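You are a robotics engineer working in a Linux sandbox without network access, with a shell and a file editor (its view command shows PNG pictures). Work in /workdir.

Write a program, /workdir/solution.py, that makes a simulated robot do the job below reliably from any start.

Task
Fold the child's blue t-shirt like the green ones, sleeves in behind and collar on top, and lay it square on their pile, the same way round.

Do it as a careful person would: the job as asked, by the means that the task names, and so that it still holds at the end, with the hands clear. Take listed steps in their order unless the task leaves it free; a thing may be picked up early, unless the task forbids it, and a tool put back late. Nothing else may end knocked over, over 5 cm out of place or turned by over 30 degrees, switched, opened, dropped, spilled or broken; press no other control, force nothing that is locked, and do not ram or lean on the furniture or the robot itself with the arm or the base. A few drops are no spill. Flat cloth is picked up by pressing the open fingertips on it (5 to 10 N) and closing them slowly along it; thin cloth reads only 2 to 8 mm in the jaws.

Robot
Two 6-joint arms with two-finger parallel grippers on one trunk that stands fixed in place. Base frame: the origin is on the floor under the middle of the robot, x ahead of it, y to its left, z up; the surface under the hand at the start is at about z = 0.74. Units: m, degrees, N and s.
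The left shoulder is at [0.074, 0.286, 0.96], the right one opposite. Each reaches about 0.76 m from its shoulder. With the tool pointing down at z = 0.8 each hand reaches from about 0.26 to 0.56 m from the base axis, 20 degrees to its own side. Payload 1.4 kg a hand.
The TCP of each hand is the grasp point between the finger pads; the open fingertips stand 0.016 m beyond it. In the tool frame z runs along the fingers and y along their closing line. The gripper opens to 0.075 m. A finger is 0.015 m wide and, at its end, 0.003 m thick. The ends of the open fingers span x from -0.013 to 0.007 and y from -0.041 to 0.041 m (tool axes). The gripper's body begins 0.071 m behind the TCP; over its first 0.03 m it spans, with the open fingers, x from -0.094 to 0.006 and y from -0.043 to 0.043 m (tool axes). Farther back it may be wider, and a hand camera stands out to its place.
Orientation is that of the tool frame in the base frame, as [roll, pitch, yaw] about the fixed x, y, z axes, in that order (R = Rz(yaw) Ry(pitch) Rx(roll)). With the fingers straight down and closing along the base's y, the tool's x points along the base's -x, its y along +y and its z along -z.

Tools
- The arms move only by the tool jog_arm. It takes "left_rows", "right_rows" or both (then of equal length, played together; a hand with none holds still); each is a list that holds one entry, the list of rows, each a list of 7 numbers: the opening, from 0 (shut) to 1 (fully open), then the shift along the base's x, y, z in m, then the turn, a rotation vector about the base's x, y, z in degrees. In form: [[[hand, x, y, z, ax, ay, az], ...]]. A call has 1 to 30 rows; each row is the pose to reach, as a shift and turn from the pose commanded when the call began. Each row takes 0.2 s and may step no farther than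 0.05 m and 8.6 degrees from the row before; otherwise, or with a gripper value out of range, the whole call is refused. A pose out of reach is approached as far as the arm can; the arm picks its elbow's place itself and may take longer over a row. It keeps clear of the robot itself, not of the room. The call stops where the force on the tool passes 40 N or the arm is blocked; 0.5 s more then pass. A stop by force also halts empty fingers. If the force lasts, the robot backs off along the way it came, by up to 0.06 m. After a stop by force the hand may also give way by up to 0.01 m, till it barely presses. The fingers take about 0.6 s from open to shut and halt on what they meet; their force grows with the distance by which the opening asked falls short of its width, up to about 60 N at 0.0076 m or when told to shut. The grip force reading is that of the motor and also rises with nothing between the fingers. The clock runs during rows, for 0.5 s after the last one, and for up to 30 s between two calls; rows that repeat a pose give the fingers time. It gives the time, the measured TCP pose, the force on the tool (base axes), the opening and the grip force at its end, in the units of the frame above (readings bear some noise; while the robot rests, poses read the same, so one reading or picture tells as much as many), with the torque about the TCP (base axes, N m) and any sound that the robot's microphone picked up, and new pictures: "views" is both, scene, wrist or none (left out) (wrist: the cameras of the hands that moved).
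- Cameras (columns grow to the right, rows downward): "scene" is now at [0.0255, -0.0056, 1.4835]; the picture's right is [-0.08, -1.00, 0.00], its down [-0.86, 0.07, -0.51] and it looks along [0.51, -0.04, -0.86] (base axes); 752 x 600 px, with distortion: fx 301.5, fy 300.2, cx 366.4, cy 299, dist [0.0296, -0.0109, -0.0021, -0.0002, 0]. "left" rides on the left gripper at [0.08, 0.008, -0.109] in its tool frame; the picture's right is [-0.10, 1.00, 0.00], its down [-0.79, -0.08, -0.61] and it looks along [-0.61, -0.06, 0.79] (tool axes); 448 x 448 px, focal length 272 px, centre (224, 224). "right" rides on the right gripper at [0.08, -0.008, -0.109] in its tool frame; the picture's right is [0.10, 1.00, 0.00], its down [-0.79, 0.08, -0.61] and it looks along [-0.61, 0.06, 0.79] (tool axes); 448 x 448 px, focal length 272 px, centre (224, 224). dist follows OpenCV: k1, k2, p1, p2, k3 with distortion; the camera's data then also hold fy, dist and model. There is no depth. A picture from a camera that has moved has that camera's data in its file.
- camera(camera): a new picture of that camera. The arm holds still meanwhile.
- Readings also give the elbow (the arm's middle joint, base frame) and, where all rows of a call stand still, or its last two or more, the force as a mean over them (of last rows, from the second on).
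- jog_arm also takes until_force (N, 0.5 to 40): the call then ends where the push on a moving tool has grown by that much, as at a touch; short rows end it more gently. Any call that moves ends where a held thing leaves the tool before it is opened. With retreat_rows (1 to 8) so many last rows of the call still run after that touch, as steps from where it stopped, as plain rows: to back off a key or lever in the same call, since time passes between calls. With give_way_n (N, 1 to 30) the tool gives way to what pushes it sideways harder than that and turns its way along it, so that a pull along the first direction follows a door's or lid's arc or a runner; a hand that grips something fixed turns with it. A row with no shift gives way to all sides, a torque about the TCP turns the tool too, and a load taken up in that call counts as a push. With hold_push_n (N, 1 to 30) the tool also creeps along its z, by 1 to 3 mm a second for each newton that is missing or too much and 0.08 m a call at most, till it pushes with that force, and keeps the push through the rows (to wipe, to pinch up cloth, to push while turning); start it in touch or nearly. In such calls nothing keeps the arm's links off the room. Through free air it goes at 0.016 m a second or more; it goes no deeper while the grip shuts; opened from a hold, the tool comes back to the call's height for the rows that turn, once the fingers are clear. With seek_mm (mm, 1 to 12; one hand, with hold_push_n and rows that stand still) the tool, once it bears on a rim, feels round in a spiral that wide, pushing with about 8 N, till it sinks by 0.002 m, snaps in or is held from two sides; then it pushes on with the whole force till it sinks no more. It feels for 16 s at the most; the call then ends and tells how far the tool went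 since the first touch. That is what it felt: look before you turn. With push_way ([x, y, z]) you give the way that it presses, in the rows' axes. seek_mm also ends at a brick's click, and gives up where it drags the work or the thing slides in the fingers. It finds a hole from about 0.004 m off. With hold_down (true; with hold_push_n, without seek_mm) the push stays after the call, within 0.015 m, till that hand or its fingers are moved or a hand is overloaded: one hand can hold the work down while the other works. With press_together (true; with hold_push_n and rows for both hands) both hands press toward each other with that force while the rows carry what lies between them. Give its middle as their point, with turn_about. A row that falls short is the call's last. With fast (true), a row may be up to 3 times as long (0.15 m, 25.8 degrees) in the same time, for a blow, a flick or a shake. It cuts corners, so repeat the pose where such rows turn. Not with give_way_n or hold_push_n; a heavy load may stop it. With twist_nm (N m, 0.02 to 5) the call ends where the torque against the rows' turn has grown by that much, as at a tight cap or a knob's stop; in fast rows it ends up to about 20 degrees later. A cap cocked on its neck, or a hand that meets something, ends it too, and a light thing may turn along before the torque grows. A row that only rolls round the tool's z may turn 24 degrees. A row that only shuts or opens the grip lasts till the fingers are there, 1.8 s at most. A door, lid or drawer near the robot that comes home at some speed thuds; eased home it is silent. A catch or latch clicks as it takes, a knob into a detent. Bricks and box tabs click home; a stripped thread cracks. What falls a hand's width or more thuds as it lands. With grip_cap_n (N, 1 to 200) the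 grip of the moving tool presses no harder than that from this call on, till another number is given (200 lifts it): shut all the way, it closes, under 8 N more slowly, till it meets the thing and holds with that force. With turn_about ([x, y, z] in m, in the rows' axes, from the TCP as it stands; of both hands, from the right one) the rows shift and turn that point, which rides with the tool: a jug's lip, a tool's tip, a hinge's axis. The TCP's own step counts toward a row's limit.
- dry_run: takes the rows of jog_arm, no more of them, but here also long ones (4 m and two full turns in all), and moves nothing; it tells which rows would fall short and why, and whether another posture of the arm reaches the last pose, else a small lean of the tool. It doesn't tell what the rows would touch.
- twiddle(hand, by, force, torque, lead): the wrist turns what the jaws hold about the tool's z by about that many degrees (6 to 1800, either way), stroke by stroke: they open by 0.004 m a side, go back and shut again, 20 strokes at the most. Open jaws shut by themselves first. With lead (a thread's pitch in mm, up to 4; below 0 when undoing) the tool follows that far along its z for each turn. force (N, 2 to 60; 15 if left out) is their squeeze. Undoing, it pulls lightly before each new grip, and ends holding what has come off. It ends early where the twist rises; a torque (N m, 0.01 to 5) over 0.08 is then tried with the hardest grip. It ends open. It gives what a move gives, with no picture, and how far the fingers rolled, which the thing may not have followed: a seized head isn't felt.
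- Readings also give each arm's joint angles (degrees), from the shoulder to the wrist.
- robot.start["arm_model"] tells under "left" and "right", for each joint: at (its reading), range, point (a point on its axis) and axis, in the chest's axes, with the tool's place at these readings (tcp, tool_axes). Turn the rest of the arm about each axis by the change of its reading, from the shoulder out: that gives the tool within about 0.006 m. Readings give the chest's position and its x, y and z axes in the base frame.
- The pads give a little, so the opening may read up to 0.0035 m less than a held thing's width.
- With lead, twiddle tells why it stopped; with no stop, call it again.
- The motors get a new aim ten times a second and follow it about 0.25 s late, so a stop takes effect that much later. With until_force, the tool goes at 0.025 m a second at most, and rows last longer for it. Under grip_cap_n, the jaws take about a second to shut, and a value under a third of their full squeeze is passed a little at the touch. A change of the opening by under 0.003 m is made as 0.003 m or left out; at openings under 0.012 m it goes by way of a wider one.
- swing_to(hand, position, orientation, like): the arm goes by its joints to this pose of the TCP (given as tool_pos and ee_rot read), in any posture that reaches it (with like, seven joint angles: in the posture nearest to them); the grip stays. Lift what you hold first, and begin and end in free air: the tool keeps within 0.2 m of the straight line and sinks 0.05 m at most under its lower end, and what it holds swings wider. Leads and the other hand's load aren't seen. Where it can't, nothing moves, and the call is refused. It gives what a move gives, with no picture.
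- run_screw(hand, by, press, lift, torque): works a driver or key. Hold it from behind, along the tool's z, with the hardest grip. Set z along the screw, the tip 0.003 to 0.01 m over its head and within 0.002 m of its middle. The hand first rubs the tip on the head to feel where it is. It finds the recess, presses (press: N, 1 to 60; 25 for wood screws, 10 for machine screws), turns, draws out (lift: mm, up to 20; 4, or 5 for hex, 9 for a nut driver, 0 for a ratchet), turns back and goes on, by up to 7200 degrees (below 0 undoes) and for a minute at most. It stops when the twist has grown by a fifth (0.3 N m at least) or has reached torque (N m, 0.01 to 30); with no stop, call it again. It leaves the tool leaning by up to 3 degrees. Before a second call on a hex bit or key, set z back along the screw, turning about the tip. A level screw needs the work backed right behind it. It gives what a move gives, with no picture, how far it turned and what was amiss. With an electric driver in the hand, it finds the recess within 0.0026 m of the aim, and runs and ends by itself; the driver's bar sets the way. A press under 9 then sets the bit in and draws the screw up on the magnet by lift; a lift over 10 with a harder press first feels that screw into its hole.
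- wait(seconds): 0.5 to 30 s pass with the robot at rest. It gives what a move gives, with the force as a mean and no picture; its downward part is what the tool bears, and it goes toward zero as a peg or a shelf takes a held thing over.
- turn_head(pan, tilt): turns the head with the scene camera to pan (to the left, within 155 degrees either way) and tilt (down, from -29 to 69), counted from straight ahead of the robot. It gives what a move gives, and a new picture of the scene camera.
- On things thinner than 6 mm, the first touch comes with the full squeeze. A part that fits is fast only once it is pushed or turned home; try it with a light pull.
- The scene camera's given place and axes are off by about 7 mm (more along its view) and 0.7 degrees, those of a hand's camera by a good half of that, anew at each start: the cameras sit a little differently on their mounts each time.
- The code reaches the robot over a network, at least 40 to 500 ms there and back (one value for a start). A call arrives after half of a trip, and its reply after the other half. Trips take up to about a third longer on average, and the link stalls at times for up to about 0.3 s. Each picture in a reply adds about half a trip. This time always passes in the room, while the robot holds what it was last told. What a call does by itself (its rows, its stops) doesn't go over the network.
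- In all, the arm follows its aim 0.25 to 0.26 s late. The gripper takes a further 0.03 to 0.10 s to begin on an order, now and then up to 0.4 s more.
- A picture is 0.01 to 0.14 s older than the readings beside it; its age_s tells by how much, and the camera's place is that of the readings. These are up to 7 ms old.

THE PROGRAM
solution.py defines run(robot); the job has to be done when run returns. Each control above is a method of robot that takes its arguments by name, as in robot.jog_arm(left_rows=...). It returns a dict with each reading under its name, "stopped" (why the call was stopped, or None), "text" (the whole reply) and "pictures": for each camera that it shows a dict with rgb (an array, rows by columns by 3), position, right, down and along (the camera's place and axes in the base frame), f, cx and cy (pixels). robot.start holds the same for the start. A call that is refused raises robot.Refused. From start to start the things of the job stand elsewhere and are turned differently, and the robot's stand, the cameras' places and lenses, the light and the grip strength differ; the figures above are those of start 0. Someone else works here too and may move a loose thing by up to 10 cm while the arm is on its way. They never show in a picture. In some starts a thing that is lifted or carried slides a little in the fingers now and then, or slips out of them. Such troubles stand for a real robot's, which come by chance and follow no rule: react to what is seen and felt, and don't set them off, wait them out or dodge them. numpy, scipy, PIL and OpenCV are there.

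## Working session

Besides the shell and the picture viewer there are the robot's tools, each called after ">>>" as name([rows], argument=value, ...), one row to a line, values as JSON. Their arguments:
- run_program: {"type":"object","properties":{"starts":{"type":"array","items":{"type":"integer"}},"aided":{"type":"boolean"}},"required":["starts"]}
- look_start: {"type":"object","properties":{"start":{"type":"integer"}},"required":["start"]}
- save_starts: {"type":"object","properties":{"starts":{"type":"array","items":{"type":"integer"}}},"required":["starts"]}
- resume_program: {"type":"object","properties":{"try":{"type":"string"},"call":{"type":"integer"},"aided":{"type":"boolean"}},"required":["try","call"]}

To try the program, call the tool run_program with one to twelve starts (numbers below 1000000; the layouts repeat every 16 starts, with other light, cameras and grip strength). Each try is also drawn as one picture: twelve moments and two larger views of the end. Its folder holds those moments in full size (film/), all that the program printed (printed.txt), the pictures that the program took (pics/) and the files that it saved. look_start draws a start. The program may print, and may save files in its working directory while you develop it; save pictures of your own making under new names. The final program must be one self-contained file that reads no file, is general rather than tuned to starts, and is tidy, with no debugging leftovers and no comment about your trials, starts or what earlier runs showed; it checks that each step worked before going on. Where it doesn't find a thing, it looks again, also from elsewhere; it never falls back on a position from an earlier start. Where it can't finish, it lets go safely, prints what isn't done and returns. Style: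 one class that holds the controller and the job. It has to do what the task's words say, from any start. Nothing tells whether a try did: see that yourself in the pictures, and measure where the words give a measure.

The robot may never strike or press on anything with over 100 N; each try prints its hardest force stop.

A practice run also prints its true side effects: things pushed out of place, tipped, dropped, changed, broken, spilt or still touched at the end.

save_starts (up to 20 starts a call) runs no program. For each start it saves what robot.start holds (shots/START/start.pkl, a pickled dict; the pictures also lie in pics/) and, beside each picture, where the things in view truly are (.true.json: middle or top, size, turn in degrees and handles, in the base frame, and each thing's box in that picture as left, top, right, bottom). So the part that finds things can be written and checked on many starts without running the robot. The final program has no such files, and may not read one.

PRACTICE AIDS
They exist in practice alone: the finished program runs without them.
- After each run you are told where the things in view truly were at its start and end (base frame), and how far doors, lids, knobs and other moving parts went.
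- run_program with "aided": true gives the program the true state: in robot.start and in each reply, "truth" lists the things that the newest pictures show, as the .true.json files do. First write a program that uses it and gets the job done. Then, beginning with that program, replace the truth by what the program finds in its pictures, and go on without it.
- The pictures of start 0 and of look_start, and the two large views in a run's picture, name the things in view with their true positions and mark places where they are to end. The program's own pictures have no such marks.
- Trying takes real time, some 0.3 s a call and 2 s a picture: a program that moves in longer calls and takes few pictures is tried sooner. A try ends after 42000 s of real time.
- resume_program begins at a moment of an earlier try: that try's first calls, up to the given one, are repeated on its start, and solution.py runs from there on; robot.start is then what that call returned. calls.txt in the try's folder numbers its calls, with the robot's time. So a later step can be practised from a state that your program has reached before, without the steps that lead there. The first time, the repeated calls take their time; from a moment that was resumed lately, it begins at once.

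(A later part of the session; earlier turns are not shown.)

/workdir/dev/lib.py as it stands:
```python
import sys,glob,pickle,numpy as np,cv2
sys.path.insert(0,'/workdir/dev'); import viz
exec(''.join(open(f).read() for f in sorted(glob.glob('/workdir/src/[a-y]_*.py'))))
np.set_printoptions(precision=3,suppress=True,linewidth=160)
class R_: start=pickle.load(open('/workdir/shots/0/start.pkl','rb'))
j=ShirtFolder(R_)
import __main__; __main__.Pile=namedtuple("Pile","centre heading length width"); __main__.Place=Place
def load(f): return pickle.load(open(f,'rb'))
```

```bash
cd /workdir; python dev/pushes.py 059 060 065 067 | awk '{s=substr($1,10)%16; if (s==5||s==1) print s, $0}'; sed -n '/^STACK  True/,$p' runs/065_start357/log.txt | grep -v -E 'pic[0-9]+ truth|^rest|dry' | cut -c1-150 | tail -32
```

```text
1 059_start241 76 T start err [12  2  2] | plan [-59 -22 -21] true [-49 -21 -16] | seen err [-103  -19   -1] res 0 r 
1 059_start241 78 T start err [-103  -25    0] | plan [ -60 -201  -41] true [  27 -291    6] | seen err [16 28  0] res 1 r 
1 059_start241 81 T start err [13 27 -1] | plan [-260   -1  -40] true [-253   19  -31] | seen err [21 12  8] res 1 r 
1 059_start241 84 T start err [21 12  8] | plan [-41   7 -10] true [-27   9   0] | seen err [21  8  7] res 1 r 
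1 059_start241 87 T start err [20  8  8] | plan [-28   5  -7] true [-15   5   1] | seen err [20  5  9] res 1 r 
1 059_start241 90 T start err [20  5  8] | plan [-33   3  -7] true [-13   4   1] | seen err [16 -8 15] res 0 r 
1 059_start241 93 T start err [16 -7 15] | plan [-32   1  -9] true [-19   2  -6] | seen err [17 -7 17] res 1 r 
1 059_start241 96 T start err [17 -8 17] | plan [ 37  -5 -14] true [39 -7  8] | seen err [16 -4 14] res 0 r 
1 059_start241 101 T start err [16 -4 14] | plan [-37   0  -9] true [-30   2  -8] | seen err [17 -4 16] res 1 r 
1 059_start241 104 T start err [17 -3 15] | plan [-26   2  -7] true [-18   3  -5] | seen err [ 27  31 -89] res 1 r 
1 059_start241 107 T start err [ 31  32 -90] | plan [164 -15  36] true [208 -22  29] | seen err [  5  -4 -91] res 1 r 
1 059_start241 110 T start err [  5  -4 -91] | plan [-78 -14  19] true [-103  -29   14] | seen err [  8  -9 -96] res 0 r 
1 059_start241 113 T start err [  9  -9 -96] | plan [35 17 12] true [40 20 16] | seen err [ 13  -9 -98] res 1 r 
1 059_start241 116 T start err [ 13  -9 -98] | plan [-12  19   6] true [0 0 0] | seen err [ 13  -9 -98] res 1 r 
1 059_start241 119 T start err [ 13  -9 -98] | plan [-12  19   6] true [0 0 0] | seen err [ 14  -8 -97] res 1 r 
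1 059_start241 122 T start err [ 14  -8 -97] | plan [-12  19   6] true [0 0 0] | seen err [ 13 -10 -98] res 0 r 
5 059_start245 67 T start err [ 7 10 -5] | plan [106 -54  36] true [122 -55  32] | seen err [ 1 17  0] res 0 l 
5 059_start245 69 ? start err [0 0 0] | plan [ 132 -300   67] true [ 130 -282   72] | seen err [21  9 -3] res 1 l 
1 059_start257 77 T start err [16  3  2] | plan [  89 -328  -28] true [  87 -333  -31] | seen err [13 45  6] res 1 r 
1 059_start257 79 T start err [14 45  5] | plan [  6 -55   8] true [ 24 -49  10] | seen err [10 47  6] res 0 r 
5 059_start261 73 T start err [5 4 0] | plan [107 -47  31] true [108 -48  21] | seen err [ 8 12 -1] res 1 l 
5 059_start261 75 ? start err [0 0 0] | plan [ -4 -25   9] true [ -6 -18   7] | seen err [-1 -2  0] res 1 l 
5 059_start261 77 ? start err [0 0 0] | plan [  0 -39  11] true [ -5 -35   8] | seen err [-1 -3  3] res 1 l 
5 059_start261 79 ? start err [0 0 0] | plan [ 142 -259   58] true [ 154 -238   64] | seen err [13  4 -3] res 1 l 
1 059_start273 76 T start err [14  0 -2] | plan [-95 -23 -40] true [-88 -31 -31] | seen err [14 -2  0] res 1 r 
1 059_start273 78 T start err [14 -2  0] | plan [-130 -184  -64] true [-131 -158  -83] | seen err [13 -3 -3] res 1 r 
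1 059_start273 81 T start err [13 -3 -3] | plan [31  6  7] true [28  4  7] | seen err [12 -3 -4] res 1 r 
1 059_start273 84 T start err [12 -3 -5] | plan [-97 -57  26] true [-104  -51   18] | seen err [13 -4 -6] res 1 r 
5 059_start277 74 T start err [12  7 -4] | plan [121 -67  38] true [141 -66  34] | seen err [ 5 19  1] res 1 l 
5 059_start277 76 ? start err [0 0 0] | plan [ -1 -44   7] true [ -4 -31   7] | seen err [-1 -5  1] res 0 l 
5 059_start277 78 ? start err [0 0 0] | plan [ 110 -249   56] true [ 114 -226   63] | seen err [23  2 -5] res 1 l 
1 059_start289 80 T start err [16  4  2] | plan [-107  -32  -28] true [-90 -29 -23] | seen err [19 -1  4] res 1 r 
1 059_start289 82 T start err [19 -1  4] | plan [-158 -238  -73] true [-140 -176 -103] | seen err [ 8 -6 -3] res 1 r 
1 059_start289 85 T start err [11 -7 -4] | plan [73  3 20] true [68 -3 23] | seen err [11 -4 -2] res 1 r 
1 059_start289 88 T start err [10 -5 -4] | plan [-76 -50  32] true [-74 -51  29] | seen err [  8 -11  -5] res 1 r 
1 059_start289 91 T start err [  7 -11  -4] | plan [-34 -20  -9] true [-36 -22 -20] | seen err [ 7 -8 -4] res 1 r 
1 059_start289 94 T start err [ 7 -8 -4] | plan [25  9  6] true [13  5  4] | seen err [ 7 -9 -3] res 1 r 
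5 059_start293 97 T start err [ 4  4 -5] | plan [ -3 -54  21] true [ -8 -55  16] | seen err [ 3  1 -4] res 1 l 
5 059_start293 99 T start err [ 3  1 -4] | plan [-12  62  16] true [-8 57 17] | seen err [ 2  1 -2] res 1 l 
5 059_start293 101 T start err [ 2  1 -2] | plan [ 319 -296   50] true [ 326 -301   49] | seen err [ 8 10  0] res 1 l 
1 060_start305 73 T start err [6 4 1] | plan [-99 -41 -27] true [-92 -44 -21] | seen err [5 2 1] res 1 r 
1 060_start305 75 T start err [5 2 0] | plan [-26  -5  -6] true [-20  -4  -4] | seen err [5 2 0] res 1 r 
1 060_start305 77 T start err [4 1 1] | plan [-153 -264  -68] true [-147 -278  -69] | seen err [4 5 1] res 1 r 
5 060_start309 140 T start err [7 9 0] | plan [ 80 249  41] true [ 89 248  41] | seen err [-5 16 -1] res 1 l 
5 060_start309 142 T start err [-5 16 -2] | plan [ 0 30 -3] true [ 5 34 -3] | seen err [-3 17 -2] res 1 l 
5 060_start325 64 T start err [ 2  4 -1] | plan [111 -53  39] true [124 -40  32] | seen err [-2  8 -1] res 1 l 
5 060_start325 66 ? start err [0 0 0] | plan [ -6 -64   4] true [-11 -62   3] | seen err [0 0 2] res 0 l 
5 060_start325 68 ? start err [0 0 0] | plan [ 121 -273   66] true [ 134 -236   78] | seen err [1 4 0] res 1 l 
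1 065_start337 77 T start err [ 5  8 -1] | plan [-84 -29 -34] true [-80 -41 -24] | seen err [ 4  4 -1] res 1 r 
1 065_start337 79 T start err [ 5  4 -1] | plan [-34  -4 -10] true [-30  -5  -8] | seen err [ 6  3 -1] res 1 r 
1 065_start337 81 T start err [ 6  2 -1] | plan [ -52 -156  -31] true [ -45 -160  -36] | seen err [ 7  3 -2] res 1 r 
1 065_start337 84 T start err [ 8  3 -2] | plan [-134 -105  -25] true [-117 -124  -23] | seen err [ 8  1 -1] res 1 r 
1 065_start337 87 T start err [ 8  1 -1] | plan [-17  25   7] true [-18  30   3] | seen err [ 7  2 -2] res 1 r 
5 065_start341 83 T start err [-1  8 -2] | plan [ 35 100 -24] true [ 44  97 -26] | seen err [ 2  7 -1] res 1 l 
5 065_start341 85 T start err [ 3  9 -1] | plan [ 86 265  26] true [108 260  25] | seen err [-1 16 -3] res 0 l 
5 065_start341 121 T start err [2 4 2] | plan [102 296  35] true [120 286  36] | seen err [-1 10  1] res 1 l 
5 065_start357 81 T start err [2 5 0] | plan [117 -52  35] true [128 -34  33] | seen err [-2  8 -1] res 1 l 
5 065_start357 83 ? start err [0 0 0] | plan [  4 -94  11] true [ -5 -94  11] | seen err [-2  2  1] res 1 l 
5 065_start357 85 ? start err [0 0 0] | plan [  31 -130   28] true [  30 -116   31] | seen err [1 4 3] res 1 l 
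5 065_start357 87 ? start err [0 0 0] | plan [ 102 -106   23] true [101 -93  31] | seen err [2 5 1] res 1 l 
1 067_start369 103 T start err [8 7 0] | plan [-118  -46  -29] true [-113  -48  -23] | seen err [ 9  5 -1] res 1 r 
1 067_start369 105 T start err [ 9  5 -2] | plan [ -23 -103  -30] true [-27 -97 -38] | seen err [ 6  3 -1] res 1 r 
1 067_start369 108 T start err [ 5  3 -1] | plan [-137 -118  -28] true [-123 -138  -26] | seen err [ 4  6 -2] res 1 r 
5 067_start373 90 T start err [-2  8  0] | plan [  9 -94  36] true [  2 -96  35] | seen err [-4  7  1] res 1 l 
5 067_start373 92 ? start err [0 0 0] | plan [ 49 -68  25] true [ 59 -60  28] | seen err [-3  4  1] res 1 l 
5 067_start373 94 ? start err [0 0 0] | plan [ 38 -20  19] true [ 28 -26  21] | seen err [-1  5  2] res 1 r 
5 067_start373 96 ? start err [0 0 0] | plan [ 203 -112   -9] true [157 -59  -3] | seen err [ 0 -2  0] res 1 r 
5 067_start389 80 T start err [-2  9  0] | plan [ 39  87 -23] true [ 43  83 -23] | seen err [ 1  5 -1] res 1 l 
5 067_start389 82 T start err [2 6 0] | plan [ 91 252  32] true [113 244  30] | seen err [-1  9 -2] res 1 l 
push_pile<g t=547.7 w=3135 |l [0.497 0.132 0.757] e[0 0 3] F[-6  2  2] w74.9
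push_pile<g t=549.6 w=3170 |l [0.503 0.107 0.748] e[-4  2 -1] F[-4  2  2] w74.9
push_pile<g t=551.5 w=3207 |l [0.517 0.083 0.754] e[-1  3  2] F[-2  2  2] w74.9
push_pile<g t=553.4 w=3240 |l [0.536 0.058 0.757] e[4 1 6] F[1 0 3] w74.9
push_pile<g t=555.3 w=3266 |l [0.554 0.033 0.758] e[ 7  1 12] F[-5  4  4] w74.9
push_pile<g t=557.2 w=3290 |l [0.571 0.01  0.759] e[ 8  0 17] F[-4  4  4] w74.9
push_pile<g t=559.1 w=3309 |l [ 0.589 -0.012  0.761] e[ 8 -1 19] F[-9  8  4] w74.9
push_pile<g t=560.9 w=3318 |l [0.555 0.004 0.837] e[ 0  1 -5] F[ 0 -1 -2] w74.9
PUSH_PILE [Place(centre=([ 0.666, -0.051]), heading=74.442)] Place(centre=([ 0.679, -0.039]), heading=60.442)
SIGHT_PILE  Place(centre=([ 0.68 , -0.021]), heading=68.442)
PUSH_PILE [Place(centre=([ 0.666, -0.051]), heading=74.442)] None
SIGHT_PILE  Place(centre=([ 0.679, -0.021]), heading=69.442)
PUSH_PILE [Place(centre=([ 0.666, -0.051]), heading=74.442)] None
SIGHT_PILE  Place(centre=([ 0.679, -0.021]), heading=69.442)
RETURN_PILE  True
ATTEMPT  0.8584937
SIGHT_PILE  Place(centre=([ 0.679, -0.021]), heading=69.442)
PUSH_PILE [Place(centre=([ 0.666, -0.051]), heading=74.442)] None
SIGHT_PILE  Place(centre=([ 0.679, -0.021]), heading=69.442)
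PUSH_PILE [Place(centre=([ 0.666, -0.051]), heading=74.442)] None
SIGHT_PILE  Place(centre=([ 0.68 , -0.021]), heading=69.442)
PUSH_PILE [Place(centre=([ 0.666, -0.051]), heading=74.442)] None
SIGHT_PILE  Place(centre=([ 0.679, -0.021]), heading=69.442)
PUSH_PILE [Place(centre=([ 0.666, -0.051]), heading=74.442)] None
SIGHT_PILE  Place(centre=([ 0.679, -0.021]), heading=69.442)
PUSH_PILE [Place(centre=([ 0.666, -0.051]), heading=74.442)] None
SIGHT_PILE  Place(centre=([ 0.679, -0.021]), heading=69.442)
PUSH_PILE [Place(centre=([ 0.666, -0.051]), heading=74.442)] None
SIGHT_PILE  Place(centre=([ 0.679, -0.021]), heading=69.442)
RETURN_PILE  True
END Place(centre=([ 0.679, -0.021]), heading=69.442) Place(centre=([ 0.666, -0.051]), heading=74.442)
MISPLACEMENT  0.7149237695611163
```

```bash
cd /workdir; python dev/pushes.py 065 067 | awk '{s=substr($1,10)%16; if (s!=5&&s!=1) print s, $0}' | sed 's/ \+/ /g'
```

```text
2 065_start306 71 T start err [-4 1 0] | plan [ 91 -324 -9] true [ 87 -323 -9] | seen err [-5 -5 1] res 1 r 
2 065_start306 120 T start err [-4 2 0] | plan [ 63 -390 20] true [ 55 -391 21] | seen err [-5 0 1] res 1 r 
7 065_start311 79 T start err [ 3 0 -1] | plan [ 111 -329 7] true [ 109 -328 6] | seen err [-1 1 1] res 1 r 
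3 065_start323 69 ? start err [0 0 0] | plan [ 56 -140 40] true [ 51 -146 43] | seen err [-2 4 0] res 0 r 
3 065_start323 71 T start err [-6 3 1] | plan [ 83 -187 -36] true [ 69 -183 -35] | seen err [-7 3 2] res 1 r 
4 065_start324 66 ? start err [0 0 0] | plan [ 60 -147 37] true [ 67 -125 40] | seen err [2 0 0] res 1 r 
4 065_start324 68 ? start err [0 0 0] | plan [ 40 -72 -31] true [ 44 -69 -30] | seen err [-3 1 0] res 1 r 
4 065_start324 70 ? start err [0 0 0] | plan [ 7 -94 -22] true [ 6 -91 -25] | seen err [-2 1 0] res 1 r 
6 065_start326 59 T start err [-2 6 1] | plan [ 85 -259 22] true [ 59 -263 20] | seen err [1 6 2] res 1 r 
6 065_start326 61 T start err [1 5 2] | plan [ 19 -28 10] true [ 15 -26 10] | seen err [3 6 1] res 1 r 
6 065_start326 63 T start err [4 6 1] | plan [ 52 -138 -34] true [ 30 -130 -36] | seen err [2 9 2] res 1 r 
6 065_start326 65 T start err [2 9 2] | plan [ -3 -50 -12] true [ -6 -44 -9] | seen err [ 2 10 2] res 0 r 
6 065_start326 67 T start err [ 1 10 2] | plan [ -3 -28 3] true [ -5 -21 3] | seen err [2 9 2] res 1 r 
6 065_start326 69 T start err [ 2 12 1] | plan [ 27 66 -17] true [ 27 58 -17] | seen err [ 1 11 1] res 1 r 
8 065_start328 75 T start err [ 1 -2 1] | plan [ 6 -334 -29] true [ 24 -331 -25] | seen err [-2 -4 1] res 1 r 
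8 065_start328 117 T start err [ 1 -2 2] | plan [ 127 -469 -8] true [ 92 -474 -9] | seen err [-1 1 2] res 1 r 
8 065_start328 119 T start err [-1 1 2] | plan [ 9 -58 -5] true [ 3 -57 -4] | seen err [ 1 -3 3] res 1 r 
8 065_start328 121 T start err [ 1 -4 4] | plan [ 8 42 -18] true [ 4 35 -15] | seen err [-3 -3 3] res 1 r 
8 065_start328 123 T start err [-3 -3 3] | plan [12 34 -5] true [ 8 28 -2] | seen err [-3 -3 3] res 1 r 
12 065_start332 57 ? start err [0 0 0] | plan [ 90 -245 33] true [ 74 -256 30] | seen err [4 3 2] res 1 r 
12 065_start332 59 T start err [0 3 1] | plan [ 78 -221 -39] true [ 63 -216 -37] | seen err [1 3 1] res 1 r 
12 065_start332 61 T start err [1 4 2] | plan [ 4 22 -7] true [ 5 14 -7] | seen err [-2 6 1] res 1 r 
13 065_start333 61 ? start err [0 0 0] | plan [ 27 -98 29] true [ 15 -91 30] | seen err [2 1 2] res 1 r 
13 065_start333 63 ? start err [0 0 0] | plan [ 32 -39 13] true [ 23 -34 16] | seen err [1 0 1] res 1 r 
13 065_start333 65 ? start err [0 0 0] | plan [ 123 -118 -8] true [ 117 -113 -1] | seen err [0 3 0] res 1 r 
13 065_start333 67 ? start err [0 0 0] | plan [ 15 -21 -6] true [ 12 -14 -7] | seen err [-2 1 1] res 1 r 
12 067_start364 90 ? start err [0 0 0] | plan [ 87 -229 28] true [ 58 -241 26] | seen err [6 3 3] res 1 r 
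12 067_start364 92 ? start err [0 0 0] | plan [ 37 -53 -2] true [ 32 -53 0] | seen err [ 0 -2 -1] res 1 r 
12 067_start364 94 T start err [0 4 3] | plan [ 53 -188 -36] true [ 32 -180 -37] | seen err [1 7 4] res 1 r 
12 067_start364 96 T start err [2 6 4] | plan [ -9 -60 -14] true [-13 -49 -12] | seen err [2 7 4] res 1 r 
12 067_start364 98 T start err [2 8 3] | plan [ 37 56 -16] true [ 34 54 -15] | seen err [1 7 2] res 1 r 
13 067_start365 81 ? start err [0 0 0] | plan [ 39 -76 23] true [ 28 -69 24] | seen err [2 1 1] res 1 r 
13 067_start365 83 ? start err [0 0 0] | plan [ 30 -32 5] true [ 22 -27 7] | seen err [1 1 1] res 1 r 
13 067_start365 85 ? start err [0 0 0] | plan [ 110 -111 -5] true [ 96 -114 -3] | seen err [ 1 2 -1] res 1 r 
14 067_start366 64 T start err [-1 -4 -1] | plan [ 61 -458 19] true [ 35 -465 19] | seen err [-12 -9 1] res 1 r 
14 067_start366 66 T start err [-12 -8 1] | plan [37 12 -3] true [42 15 2] | seen err [-13 -9 1] res 1 r 
15 067_start367 70 T start err [ 4 -8 0] | plan [ 122 -437 19] true [ 113 -438 19] | seen err [-1 -7 1] res 1 r 
0 067_start368 70 T start err [-2 0 -1] | plan [ 115 -454 34] true [ 96 -465 33] | seen err [-9 2 4] res 1 r 
0 067_start368 72 T start err [-8 0 5] | plan [ 30 -50 -9] true [ 25 -54 -6] | seen err [-8 0 4] res 1 r 
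2 067_start370 64 T start err [-4 0 -1] | plan [ 101 -496 29] true [ 79 -501 29] | seen err [-6 1 0] res 1 r 
2 067_start370 66 T start err [-6 1 0] | plan [26 10 -7] true [34 11 -3] | seen err [-8 0 1] res 1 r 
4 067_start372 80 T start err [2 9 1] | plan [ 85 321 15] true [ 75 323 16] | seen err [-1 16 0] res 1 l 
4 067_start372 118 ? start err [0 0 0] | plan [ 75 -197 44] true [ 58 -201 41] | seen err [3 4 2] res 1 r 
4 067_start372 120 T start err [1 6 3] | plan [ 60 -122 -31] true [ 41 -113 -37] | seen err [1 4 5] res 1 r 
7 067_start375 72 T start err [ 5 -1 0] | plan [ 118 -341 -3] true [ 105 -344 0] | seen err [1 0 1] res 1 r 
9 067_start377 57 T start err [-4 -3 0] | plan [ 77 -372 3] true [ 63 -375 3] | seen err [-9 -6 2] res 0 r 
```

```bash
cd /workdir; ls src dev; wc -l src/*; cat dev/final.py
```

```text
dev:
_e.py
after.py
base.py
big.py
brief.sh
cal1.py
cal2.py
cal3.py
cal4.py
cal5.py
cal6.py
cal7.py
cal8.py
cal9.py
chk.py
chk2.py
chk3.py
chk4.py
chk5.py
chk6.py
chk7.py
chk8.py
contact.py
devtools.py
drift.py
e1.py
e10.py
e11.py
e12.py
e13.py
e14.py
e15.py
e16.py
e2.py
e3.py
e4.py
e5.py
e6.py
e7.py
e8.py
e9.py
ed.py
end.py
f1.py
f2.py
f3.py
f4.py
f5.py
f6.py
f7.py
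f8.py
final.py
fit1.py
fl.py
flat.py
flat2.py
flatparts.py
follow.py
follow2.py
g0.py
g1.py
g2.py
g3.py
hangs.py
hdr.py
heads.py
judge.py
kin.py
laid.py
lanes.py
len.py
lib.py
mis.py
mk.py
mk2.py
mock.py
neat.py
off.py
ov.py
packets.py
parts.py
persp.py
pf.py
pile4.py
pile5.py
pile6.py
pile7.py
pileset.py
pm.py
pr.py
pr2.py
pr3.py
pushes.py
pushes2.py
routes.py
samples.py
seq.sh
sh.py
shear.py
size.py
sleeve.py
slide.py
states.py
strip.py
strips.py
swap.py
t1.py
t2.py
tab.py
tr.py
truth066.txt
tuck.py
tuck2.py
turns.py
u1.py
u2.py
u3.py
u4.py
u5.py
u6.py
u7.py
u8.py
u9.py
u9f.py
v1.py
v2.py
v3.py
v4.py
viz.py
vp.py
vp2.py
w1.py
w1gen.py
w2.py
w2.sh
w3.py
w_exp.py
wr.py
x1.py
y1.py
y2.py

src:
a_head.py
b_arms.py
c_sight.py
d_fit.py
e_spread.py
f_fold.py
g_pile.py
h_job.py
z_run.py
  144 src/a_head.py
  275 src/b_arms.py
  248 src/c_sight.py
  153 src/d_fit.py
  186 src/e_spread.py
  162 src/f_fold.py
  282 src/g_pile.py
   89 src/h_job.py
    4 src/z_run.py
 1543 total
import glob
parts=[open(f).read().strip('\n') for f in sorted(glob.glob('/workdir/src/[a-z]_*.py'))]
open('/workdir/solution.py','w').write('\n\n'.join(parts[:-1])+'\n\n\n'+parts[-1]+'\n')
```

```bash
cd /workdir; cat src/a_head.py src/b_arms.py
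```

```text
"""Folds the blue t-shirt and lays it on the pile of green ones."""
import itertools
import math
import re
from collections import namedtuple

import cv2
import numpy as np
from scipy.ndimage import map_coordinates
from scipy.optimize import least_squares
from scipy.spatial.transform import Rotation

HANDS = ("left", "right")
SIDE = {"left": 1, "right": -1}
OTHER = {"left": "right", "right": "left"}
ARM_BASE = {"left": np.array([0.06, 0.3]), "right": np.array([0.06, -0.3])}
PLATE = np.array([0.15, 0.41, 0.885])
TABLE = 0.74
PILE_TOP = TABLE + 0.042
UP = np.array([0.0, 0.0, 1.0])
FINGERTIP = np.array([-0.003, 0.0, 0.016])
WRIST = np.array([-0.044, 0.0, -0.1663])
JAW = 0.075
# How far from its base an arm pinches well.
REACH = 0.66
# Balls (tool frame, radius) that cover fingers, gripper body, wrist and hand camera.
HAND_BALLS = np.array([
    [-0.004, 0, 0.004, 0.018], [-0.02, 0, -0.04, 0.04], [-0.044, 0, -0.085, 0.06],
    [-0.044, 0, -0.13, 0.035], [-0.044, 0, -0.166, 0.04], [0.085, 0, -0.112, 0.022],
    [0.04, 0, -0.12, 0.012]])
BODY_CORNERS = np.array([[x, y, -0.071] for x in (-0.094, 0.006) for y in (-0.043, 0.043)])

# The shirt lying flat, as (toward the hem, across). One half: neck point, sleeve top, sleeve bottom, armpit, hem corner.
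HALF_PATTERN = np.array([[-0.21, 0.05], [-0.122, 0.236], [-0.038, 0.197], [-0.045, 0.152], [0.213, 0.15]])
PATTERN = np.r_[HALF_PATTERN, HALF_PATTERN[::-1] * [1, -1], [[-0.195, 0]]]
NECK, SLEEVE, CUFF, ARMPIT, HEM = ([k, 9 - k] for k in range(5))
FOLD_COST = 0.12
HANG = 1.19
# Length and width of the box round the pile, and how far behind its middle that of the shirts' outline lies.
PILE_BOX = np.array([0.229, 0.189])
SETBACK = np.array([0.006, 0.0])
# Length and width of one folded shirt, and how far from the middle the sides are folded to give that width.
FOLDED = np.array([0.217, 0.181])
SIDE_FOLD = 0.081
# How far toward the collar a sleeve's end is laid, and how far beyond the hem the shoulders.
SLEEVE_UP = 0.02
OVERLAP = 0.028
# The colour that a picture as a whole is balanced to.
WARM_GREY = np.float32([1.03, 1.0, 0.9])
VIEWS = [(0, 58), (-25, 62), (25, 62), (0, 45)]
# Postures of the left hand, like those of the work, that are shown to the camera: x, y, heading and lean.
POSTURES = [(0.48, 0.45, 10, 0), (0.66, 0.4, -10, 45), (0.66, 0.28, -30, 45), (0.66, 0.25, -60, 50), (0.5, 0.08, -90, 30),
            (0.3, 0.04, -90, 65), (0.48, 0.1, -70, 0), (0.34, 0.24, -10, 0), (0.3, 0.34, -10, 15), (0.54, 0.28, 90, 30)]
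# Hangs to spread the shirt in one attempt, the flaw accepted in each attempt, and seconds after which the last begins.
TURNS = 18
ALLOWED_FLAWS = (1.0, 1.0, 1.0, 1.1, 1.1, 1.2, np.inf, np.inf)
PATIENCE = 2700

# The middle of a folded shirt and the bearing of its collar.
Place = namedtuple("Place", "centre heading")
# The places along which the pile is pushed, the edge that is pushed, where along it, and how the hand is held.
Push = namedtuple("Push", "places face aside style")
# The hand's heading against the push, its lean, and a cost.
Style = namedtuple("Style", "facing lean cost")
PUSH_STYLES = (Style(180, -10, 0.3), Style(0, 37, 0.9))
# The greatest slant of a push at which the fingertips don't slip along the pile's edge.
SLANT = 5


def norm(v):
    return np.linalg.norm(v, axis=-1)


def unit(degrees):
    return np.array([math.cos(math.radians(degrees)), math.sin(math.radians(degrees))])


def axes(heading):
    """Columns along and across the heading."""
    return np.c_[unit(heading), unit(heading + 90)]


def bearing(v):
    return math.degrees(math.atan2(v[1], v[0]))


def wrap(degrees, period=360):
    return (degrees + period / 2) % period - period / 2


def at(p, z):
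    return np.array([p[0], p[1], z])


def turn(axis, degrees):
    return cv2.Rodrigues(np.multiply(axis, math.radians(degrees)))[0]


def tool(heading=0.0, lean=0.0):
    """Fingers down, leant toward the heading and closing across it."""
    return turn(UP, heading) @ turn([0, 1, 0], -lean) @ np.diag([-1.0, 1, -1])


def project(cam, points):
    d = np.asarray(points, float) - cam["position"]
    z = np.maximum(d @ np.array(cam["along"]), 1e-3)
    x, y = d @ np.array(cam["right"]) / z, d @ np.array(cam["down"]) / z
    if "dist" in cam:
        k1, k2, p1, p2, k3 = cam["dist"]
        r2 = np.minimum(x * x + y * y, 4)
        g = 1 + k1 * r2 + k2 * r2 ** 2 + k3 * r2 ** 3
        x, y = (x * g + 2 * p1 * x * y + p2 * (r2 + 2 * x * x),
                y * g + p1 * (r2 + 2 * y * y) + 2 * p2 * x * y)
    return np.stack([cam["cx"] + cam["f"] * x, cam["cy"] + cam.get("fy", cam["f"]) * y], -1)


def on_plane(cam, pixels, z):
    lens = np.array([[cam["f"], 0, cam["cx"]], [0, cam.get("fy", cam["f"]), cam["cy"]], [0, 0, 1.0]])
    xy = cv2.undistortPoints(np.asarray(pixels, float).reshape(-1, 1, 2), lens,
                             np.array(cam.get("dist", np.zeros(5)), float)).reshape(-1, 2)
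    ray = xy[:, :1] * cam["right"] + xy[:, 1:] * cam["down"] + cam["along"]
    length = (z - cam["position"][2]) / np.minimum(ray[:, 2], -0.05)
    return (cam["position"] + ray * length[:, None])[:, :2]


class ShirtFolder:
    """Controller and job."""

    def __init__(self, robot):
        self.robot = robot
        self.reading = robot.start
        self.opening = {hand: 1.0 for hand in HANDS}
        self.joint_error = {hand: np.zeros(6) for hand in HANDS}
        self.camera_error = np.zeros(6)
        self.aim = {hand: self.pose(hand) for hand in HANDS}
        self.cam = self.cast = None
        self.table = self.pile = self.home = self.cargo = None
        self.origin = self.front = None
        self.heading = 0.0
        self.released = {hand: np.zeros(2) for hand in HANDS}
        self.missed, self.jammed = [], []
        self.refused_lays = 0
        self.random = np.random.default_rng(0)

    # ---------------------------------------------------------------- arm model

    @staticmethod
    def azimuth(hand, p):
        return bearing(np.asarray(p)[:2] - ARM_BASE[hand])

    @staticmethod
    def joints(hand, tip, frame):
        """The six joint angles for a fingertip pose, and how far the arm is stretched."""
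        x, y, z = (tip + frame @ (WRIST - FINGERTIP) - at(ARM_BASE[hand], 0.96)).tolist()
        swing = math.atan2(y, x)
        c, s = math.cos(swing), math.sin(swing)
        out, across, up = (np.array([[c, s, 0], [-s, c, 0], [0, 0, 1]]) @ frame).tolist()
        yaw, pitch = math.asin(max(-1, min(1, across[2]))), math.atan2(out[2], -up[2])
        c, s = math.cos(pitch), math.sin(pitch)
        roll = math.atan2(c * out[1] + s * up[1], -c * out[0] - s * up[0])
        r, h = math.hypot(x, y) - 0.02 - 0.074 * s, z + 0.074 * c
        stretch, upper, fore = math.hypot(r, h), 0.264, 0.2522
        d, line = max(0.05, min(stretch, upper + fore - 1e-6)), math.atan2(r, h)
        shoulder = line - math.acos((upper ** 2 + d * d - fore ** 2) / (2 * upper * d))
        elbow = line + math.acos((fore ** 2 + d * d - upper ** 2) / (2 * fore * d)) + 0.2402 - shoulder
        return np.degrees([swing, shoulder, elbow, math.pi - pitch - shoulder - elbow, yaw, roll]), stretch

    def converted(self, hand, pose, way):
        """A pose as the motors read it turned into the true one (way 1), or the reverse (way -1)."""
        q = self.joints(hand, *pose[:2])[0] + way * self.joint_error[hand]
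        slopes, lengths = np.radians([90, q[1], q[1] + q[2], q[1:4].sum()]) - [0, 0, 0.2402, 0], [0.02, 0.264, 0.2522, 0.074]
        frame = tool(q[0], 180 - q[1:4].sum()) @ turn([1, 0, 0], -q[4]) @ turn(UP, q[5])
        wrist = at(ARM_BASE[hand] + np.sin(slopes) @ lengths * unit(q[0]), 0.96 + np.cos(slopes) @ lengths)
        return wrist + frame @ (FINGERTIP - WRIST), frame, *pose[2:]

    def slack(self, hand, tip, frame):
        """About how many degrees a pose lies inside the arm's limits."""
        q, stretch = self.joints(hand, tip, frame)
        q, longest = q - self.joint_error[hand], 0.512 - 0.0007 * max(self.joint_error[hand][2], 0)
        return min((longest - stretch) * 500, 140 - abs(q[0]), 118 - q[1], q[1] + 88, 170 - q[2],
                   88 - abs(q[3]), 80 - abs(q[4]), 118 - abs(q[5]))

    def leant(self, hand, tip, frame, margin=4, heading=None):
        """The frame, leant (outward, or toward a heading) no more than it takes to reach the tip."""
        axis = at(unit((self.azimuth(hand, tip) if heading is None else heading) - 90), 0)
        best, most = frame, -np.inf
        for lean in sorted(range(-60, 111, 2), key=lambda a: abs(a - 0.1)):
            candidate = turn(axis, lean) @ frame
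            slack = self.slack(hand, tip, candidate)
            if slack >= margin:
                return candidate
            if slack > most:
                best, most = candidate, slack
        return best

    def balls(self, hand, tip, frame):
        """Balls that cover the hand and the arm."""
        q, _ = self.joints(hand, tip, frame)
        out = at(unit(q[0]), 0)

        def link(degrees):
            return out * np.sin(np.radians(degrees)) + UP * np.cos(np.radians(degrees))

        shoulder = at(ARM_BASE[hand], 0.96) + 0.02 * out
        elbow = shoulder + 0.264 * link(q[1])
        crook = elbow + 0.06 * link(q[1] + q[2] - 90)
        wrist = crook + 0.245 * link(q[1] + q[2])
        centres = tip + (HAND_BALLS[:, :3] - FINGERTIP) @ frame.T
        arm = [(centres[4] + 0.045 * link(q[1:4].sum() - 90), 0.04), (wrist, 0.048), (elbow, 0.05),
               ((elbow + shoulder) / 2, 0.04)] + [(wrist + (crook - wrist) * k / 4, 0.04) for k in (1, 2, 3, 4)]
        return np.r_[np.c_[centres, HAND_BALLS[:, 3]], [[*centre, radius] for centre, radius in arm]]

    def clearance(self, poses):
        """The least room between the arms, the robot's mounting plate and the table."""
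        left, right = (self.balls(hand, at(tip, max(tip[2], TABLE)), frame)
                       for hand, (tip, frame, *_) in {**self.aim, **poses}.items())
        both = np.r_[left[1:9], right[1:9]]
        arms = (norm(left[:, None, :3] - right[None, :, :3]) - left[:, None, 3] - right[None, :, 3]).min()
        plate = norm(np.maximum(np.abs(both[:, :3] - (PLATE[2] - 0.015) * UP) - at(PLATE, 0.015), 0)) - both[:, 3]
        rear = np.r_[left[4:9], right[4:9]]
        return min(arms - 0.02, plate.min(), (rear[:, 2] - rear[:, 3]).min() - TABLE)

    @staticmethod
    def underside(frame):
        """How far above the fingertips the gripper's body and the camera stay."""
        return ((HAND_BALLS[2:, :3] - FINGERTIP) @ frame[2] - HAND_BALLS[2:, 3]).min()

    @staticmethod
    def nudged(tip, frame):
        """A tip in the air, shifted a little where the hand would graze the table or the mounting plate."""
        centres, radii = tip + (HAND_BALLS[2:, :3] - FINGERTIP) @ frame.T, HAND_BALLS[2:, 3]
        apart = norm(np.maximum(np.abs(centres[:, 1:] - [0, PLATE[2] - 0.015]) - [PLATE[1], 0.015], 0))
        ahead = (PLATE[0] + np.sqrt(np.abs(radii ** 2 - apart ** 2)) - centres[:, 0])[apart < radii].max(initial=0)
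        up = TABLE - (centres[2:, 2] - radii[2:]).min()
        return tip + np.clip([ahead, 0, up], 0, 0.02) * (tip[2] > TABLE + 0.005)

    # ---------------------------------------------------------------- moving

    def pose(self, hand):
        """Where the fingertips truly are, and the tool's frame."""
        frame = Rotation.from_euler("xyz", self.reading[hand + "_ee_rot"], degrees=True).as_matrix()
        return self.converted(hand, (self.reading[hand + "_tool_pos"] + frame @ FINGERTIP, frame), 1)

    def tip(self, hand):
        return self.pose(hand)[0]

    def holds(self, hand):
        return self.opening[hand] == 0 and 0.0008 < self.reading[hand + "_gripper_width"] < 0.025

    def between(self, hand, a, b, share):
        """A pose on the way from a to b; big turns go round the way that the wrist can."""
        change = Rotation.from_matrix(b[1] @ a[1].T).as_rotvec(degrees=True)
        if norm(change) > 90:
            ends = [self.joints(hand, *pose[:2])[0][5] for pose in (a, b)]
            middle = self.joints(hand, (a[0] + b[0]) / 2, turn(change, 0.5) @ a[1])[0][5]
            if abs(middle - np.mean(ends)) > 100:
                change *= 1 - 360 / norm(change)
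        return a[0] + (b[0] - a[0]) * share, turn(change, share) @ a[1], b[2]

    def rows(self, ways, step=0.044):
        """Cuts ways, lists of (tip, frame[, opening[, rows]]) for each hand, into reachable rows."""
        def count(a, b, shift, degrees):
            change = np.degrees(Rotation.from_matrix(b[1] @ a[1].T).magnitude())
            return math.ceil(max(norm(b[0] - a[0] - (b[1] - a[1]) @ FINGERTIP) / shift, change / degrees, 1))

        def split(a, b):
            if all(count(self.converted(hand, a[hand], -1), self.converted(hand, b[hand], -1), 0.0495, 8.5) == 1
                   for hand in ways):
                return [b]
            middle = {hand: self.between(hand, a[hand], b[hand], 0.5) for hand in ways}
            return split(a, middle) + split(middle, b)

        rows = [{hand: (*self.aim[hand], self.opening[hand]) for hand in ways}]
        for stage in zip(*ways.values()):
            start, goal, least = rows[-1], {}, 1
            for hand, (tip, frame, *more) in zip(ways, stage):
                opening = more[0] if more and more[0] is not None else start[hand][2]
                goal[hand] = (np.asarray(tip, float), self.leant(hand, tip, frame, 2), opening)
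                least = max([least] + more[1:])
            n = max([least] + [count(start[hand], goal[hand], step, 8) for hand in ways])
            for k in range(1, n + 1):
                row = {}
                for hand in ways:
                    tip, frame, opening = self.between(hand, start[hand], goal[hand], k / n)
                    frame = self.leant(hand, tip, frame, 1)
                    row[hand] = (self.nudged(tip, frame), frame, opening)
                rows += split(rows[-1], row)
        return rows[1:]

    def orders(self, rows):
        """The rows as the robot takes them."""
        orders = {}
        for hand in rows[0]:
            (tip0, frame0), table, last = self.converted(hand, self.aim[hand], -1), [], np.zeros(3)
            for tip, frame, opening in (self.converted(hand, row[hand], -1) for row in rows):
                change = Rotation.from_matrix(frame @ frame0.T).as_rotvec(degrees=True)
                last = change * (1 - 360 / norm(change)) if norm(change - last) > 180 else change
                table.append([float(opening), *(tip - tip0 - (frame - frame0) @ FINGERTIP).tolist(), *last.tolist()])
            orders[hand + "_rows"] = [table]
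        return orders

    def move(self, ways, step=0.044, **options):
        """Plays the ways, less than half a turn in each call; tells whether the arms got through them."""
        rows = self.rows(ways, step)
        while rows:
            batch = list(itertools.takewhile(
                lambda row: all(np.trace(row[hand][1] @ self.aim[hand][1].T) > -0.9 for hand in row), rows[:30]))
            orders, rows = self.orders(batch), rows[len(batch):]
            for hand, (tip, frame, opening) in batch[-1].items():
                self.aim[hand], self.opening[hand] = (tip, frame), opening
            self.reading = self.robot.jog_arm(**orders, **options)
            short = re.search(r"out of reach.*?row (\d+)", self.reading["text"])
            if self.reading["stopped"] or short and int(short[1]) < len(batch):
                for hand in ways:
                    self.aim[hand] = self.pose(hand)
                    if (width := self.reading[hand + "_gripper_width"]) > 0.012:
                        self.opening[hand] = min(1.0, width / JAW)
                return False
        return True

    @staticmethod
    def rest_pose(hand):
        return np.array([0.2, 0.55 * SIDE[hand], 0.98]), tool(60 * SIDE[hand], 10)

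    def way_to_rest(self, hand, tip, frame):
        high = max(tip[2] + 0.01, 0.87)
        middle, turned, _ = self.between(hand, (at(tip, high), frame, 0), (*self.rest_pose(hand), 0), 0.5)
        middle[0] = max(middle[0], 0.32)
        return [(at(tip, high), frame), (middle, turned), self.rest_pose(hand)]

    def rest(self, *hands):
        """Takes the hands up and out of the scene camera's view, one by one if they are in each other's way."""
        for group in [hands] + [[hand] for hand in hands] * 4:
            group = [hand for hand in group if norm(self.aim[hand][0] - self.rest_pose(hand)[0]) > 0.03]
            if group:
                self.move({hand: self.way_to_rest(hand, *self.aim[hand]) for hand in group})
        for hand in hands:
            if norm(self.tip(hand) - self.aim[hand][0]) > 0.006:
                self.aim[hand] = self.pose(hand)

    def fits(self, rows):
        """Whether the rows are in reach and keep the arms off the table, the mounting plate and each other."""
        return all(self.clearance(row) > -0.01 and min(self.slack(hand, *row[hand][:2]) for hand in row) > -1
                   for row in rows)

    def is_free(self, ways):
        """Whether the ways fit, and the robot agrees that it can follow them."""
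        rows = self.rows(ways)
        if not self.fits(rows):
            return False
        stride = math.ceil(len(rows) / 29)
        sample = rows[stride - 1:-1:stride] + rows[-1:]
        try:
            return "fall short" not in self.robot.dry_run(**self.orders(sample))["text"]
        except self.robot.Refused:
            return False

    def grips(self, hand, p, heading, strictness):
        """Poses that pinch at p with level fingertips, with their costs, best first.

        The jaws should close across the heading; the strictness tells how much it matters which way round the hand is.
        """
        tip, found = at(p, TABLE), []
        for way, lean in itertools.product(self.azimuth(hand, p) + np.arange(-110, 111, 10), (0, 24)):
            frame = self.leant(hand, tip + 0.02 * UP, tool(way, lean), 5, way)
            camera = tip + frame @ (HAND_BALLS[5, :3] - FINGERTIP)
            if self.slack(hand, tip, frame) > 2 and camera[2] - HAND_BALLS[5, 3] > TABLE + 0.003:
                cost = abs(wrap(way - heading, 180)) + strictness * abs(way - heading) + 40 * (1 + frame[2, 2])
                found.append((cost, (tip, frame)))
        return sorted(found, key=lambda grip: grip[0])

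    def way_to(self, hand, tip, frame, opening):
        near, turned, _ = self.between(hand, (*self.aim[hand], opening), (tip, frame, opening), 0.8)
        middle, halfway, _ = self.between(hand, (*self.aim[hand], opening), (tip, frame, opening), 0.45)
        high = max(0.89, tip[2] + 0.1)
        return [(np.maximum(middle, [0.32, -1, high]), halfway, opening),
                (np.maximum(near, [min(0.28, tip[0]), -1, high]), turned),
                (tip + 0.07 * UP, frame), (tip + 0.02 * UP, frame)]

    def pressed(self, hand, tip, push):
        """Where to aim so that the soft arm presses on the tip's place with about that force."""
        depth = push * norm(tip[:2] - ARM_BASE[hand]) / 170
        return tip - at(unit(self.azimuth(hand, tip)), 0) * (0.65 * depth + 0.004) + UP * (0.003 - depth)

    def can_pinch(self, poses, then):
        """Whether the hands can pinch at the poses and go on along their ways."""
        return self.is_free({hand: self.way_to(hand, tip, frame, 0.5) + [(self.pressed(hand, tip, 5), frame, None, 3)]
                             + then[hand] for hand, (tip, frame) in poses.items()})

    def pinch(self, poses, opening=0.5, push=5.0):
        """Presses the open fingertips on the cloth and shuts them slowly along it; tells whether all hands hold."""
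        ways = {hand: self.way_to(hand, tip, frame, opening) for hand, (tip, frame) in poses.items()}
        if (not self.move(ways) or any(norm(self.tip(hand) - self.aim[hand][0]) > 0.02 for hand in poses)
                or self.has_moved(self.blue)):
            return False
        for hand, (tip, frame) in poses.items():
            widths = [opening] * 2 + [opening * max(k, 0) / 6 for k in range(6, -2, -1)]
            ways[hand] = [(self.pressed(hand, tip, 0), frame, None, 3), (self.pressed(hand, tip, push / 2), frame)] + [
                (self.pressed(hand, tip, push) + 0.0025 * UP * (k % 2), frame, width) for k, width in enumerate(widths)]
        return self.move(ways) and all(map(self.holds, poses))

    def carry(self, ways, step=0.044):
        """Moves what the hands hold; tells whether they got through with it."""
        return self.move(ways, step) and all(map(self.holds, ways))

    def let_go(self, sweeps, opening=0.22):
        """Opens a little, strokes the cloth's edge flat along each hand's sweep and goes to rest.

        Above that spot the jaws open wide, so that a thick bunch can't stay wedged in them.
        """
        ways = {}
        for hand, sweep in sweeps.items():
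            tip, frame = self.aim[hand]
            end, loose = tip + at(sweep, 0.002), np.clip(4 * self.reading[hand + "_gripper_width"] / JAW, opening, 0.7)
            above, *away = self.way_to_rest(hand, end, frame)
            ways[hand] = [(tip, frame, loose, 2), (end, frame, None, 2), above, (*above, 1.0, 3), *away]
            self.released[hand] = tip[:2]
        self.move(ways)
        self.rest(*sweeps)
```

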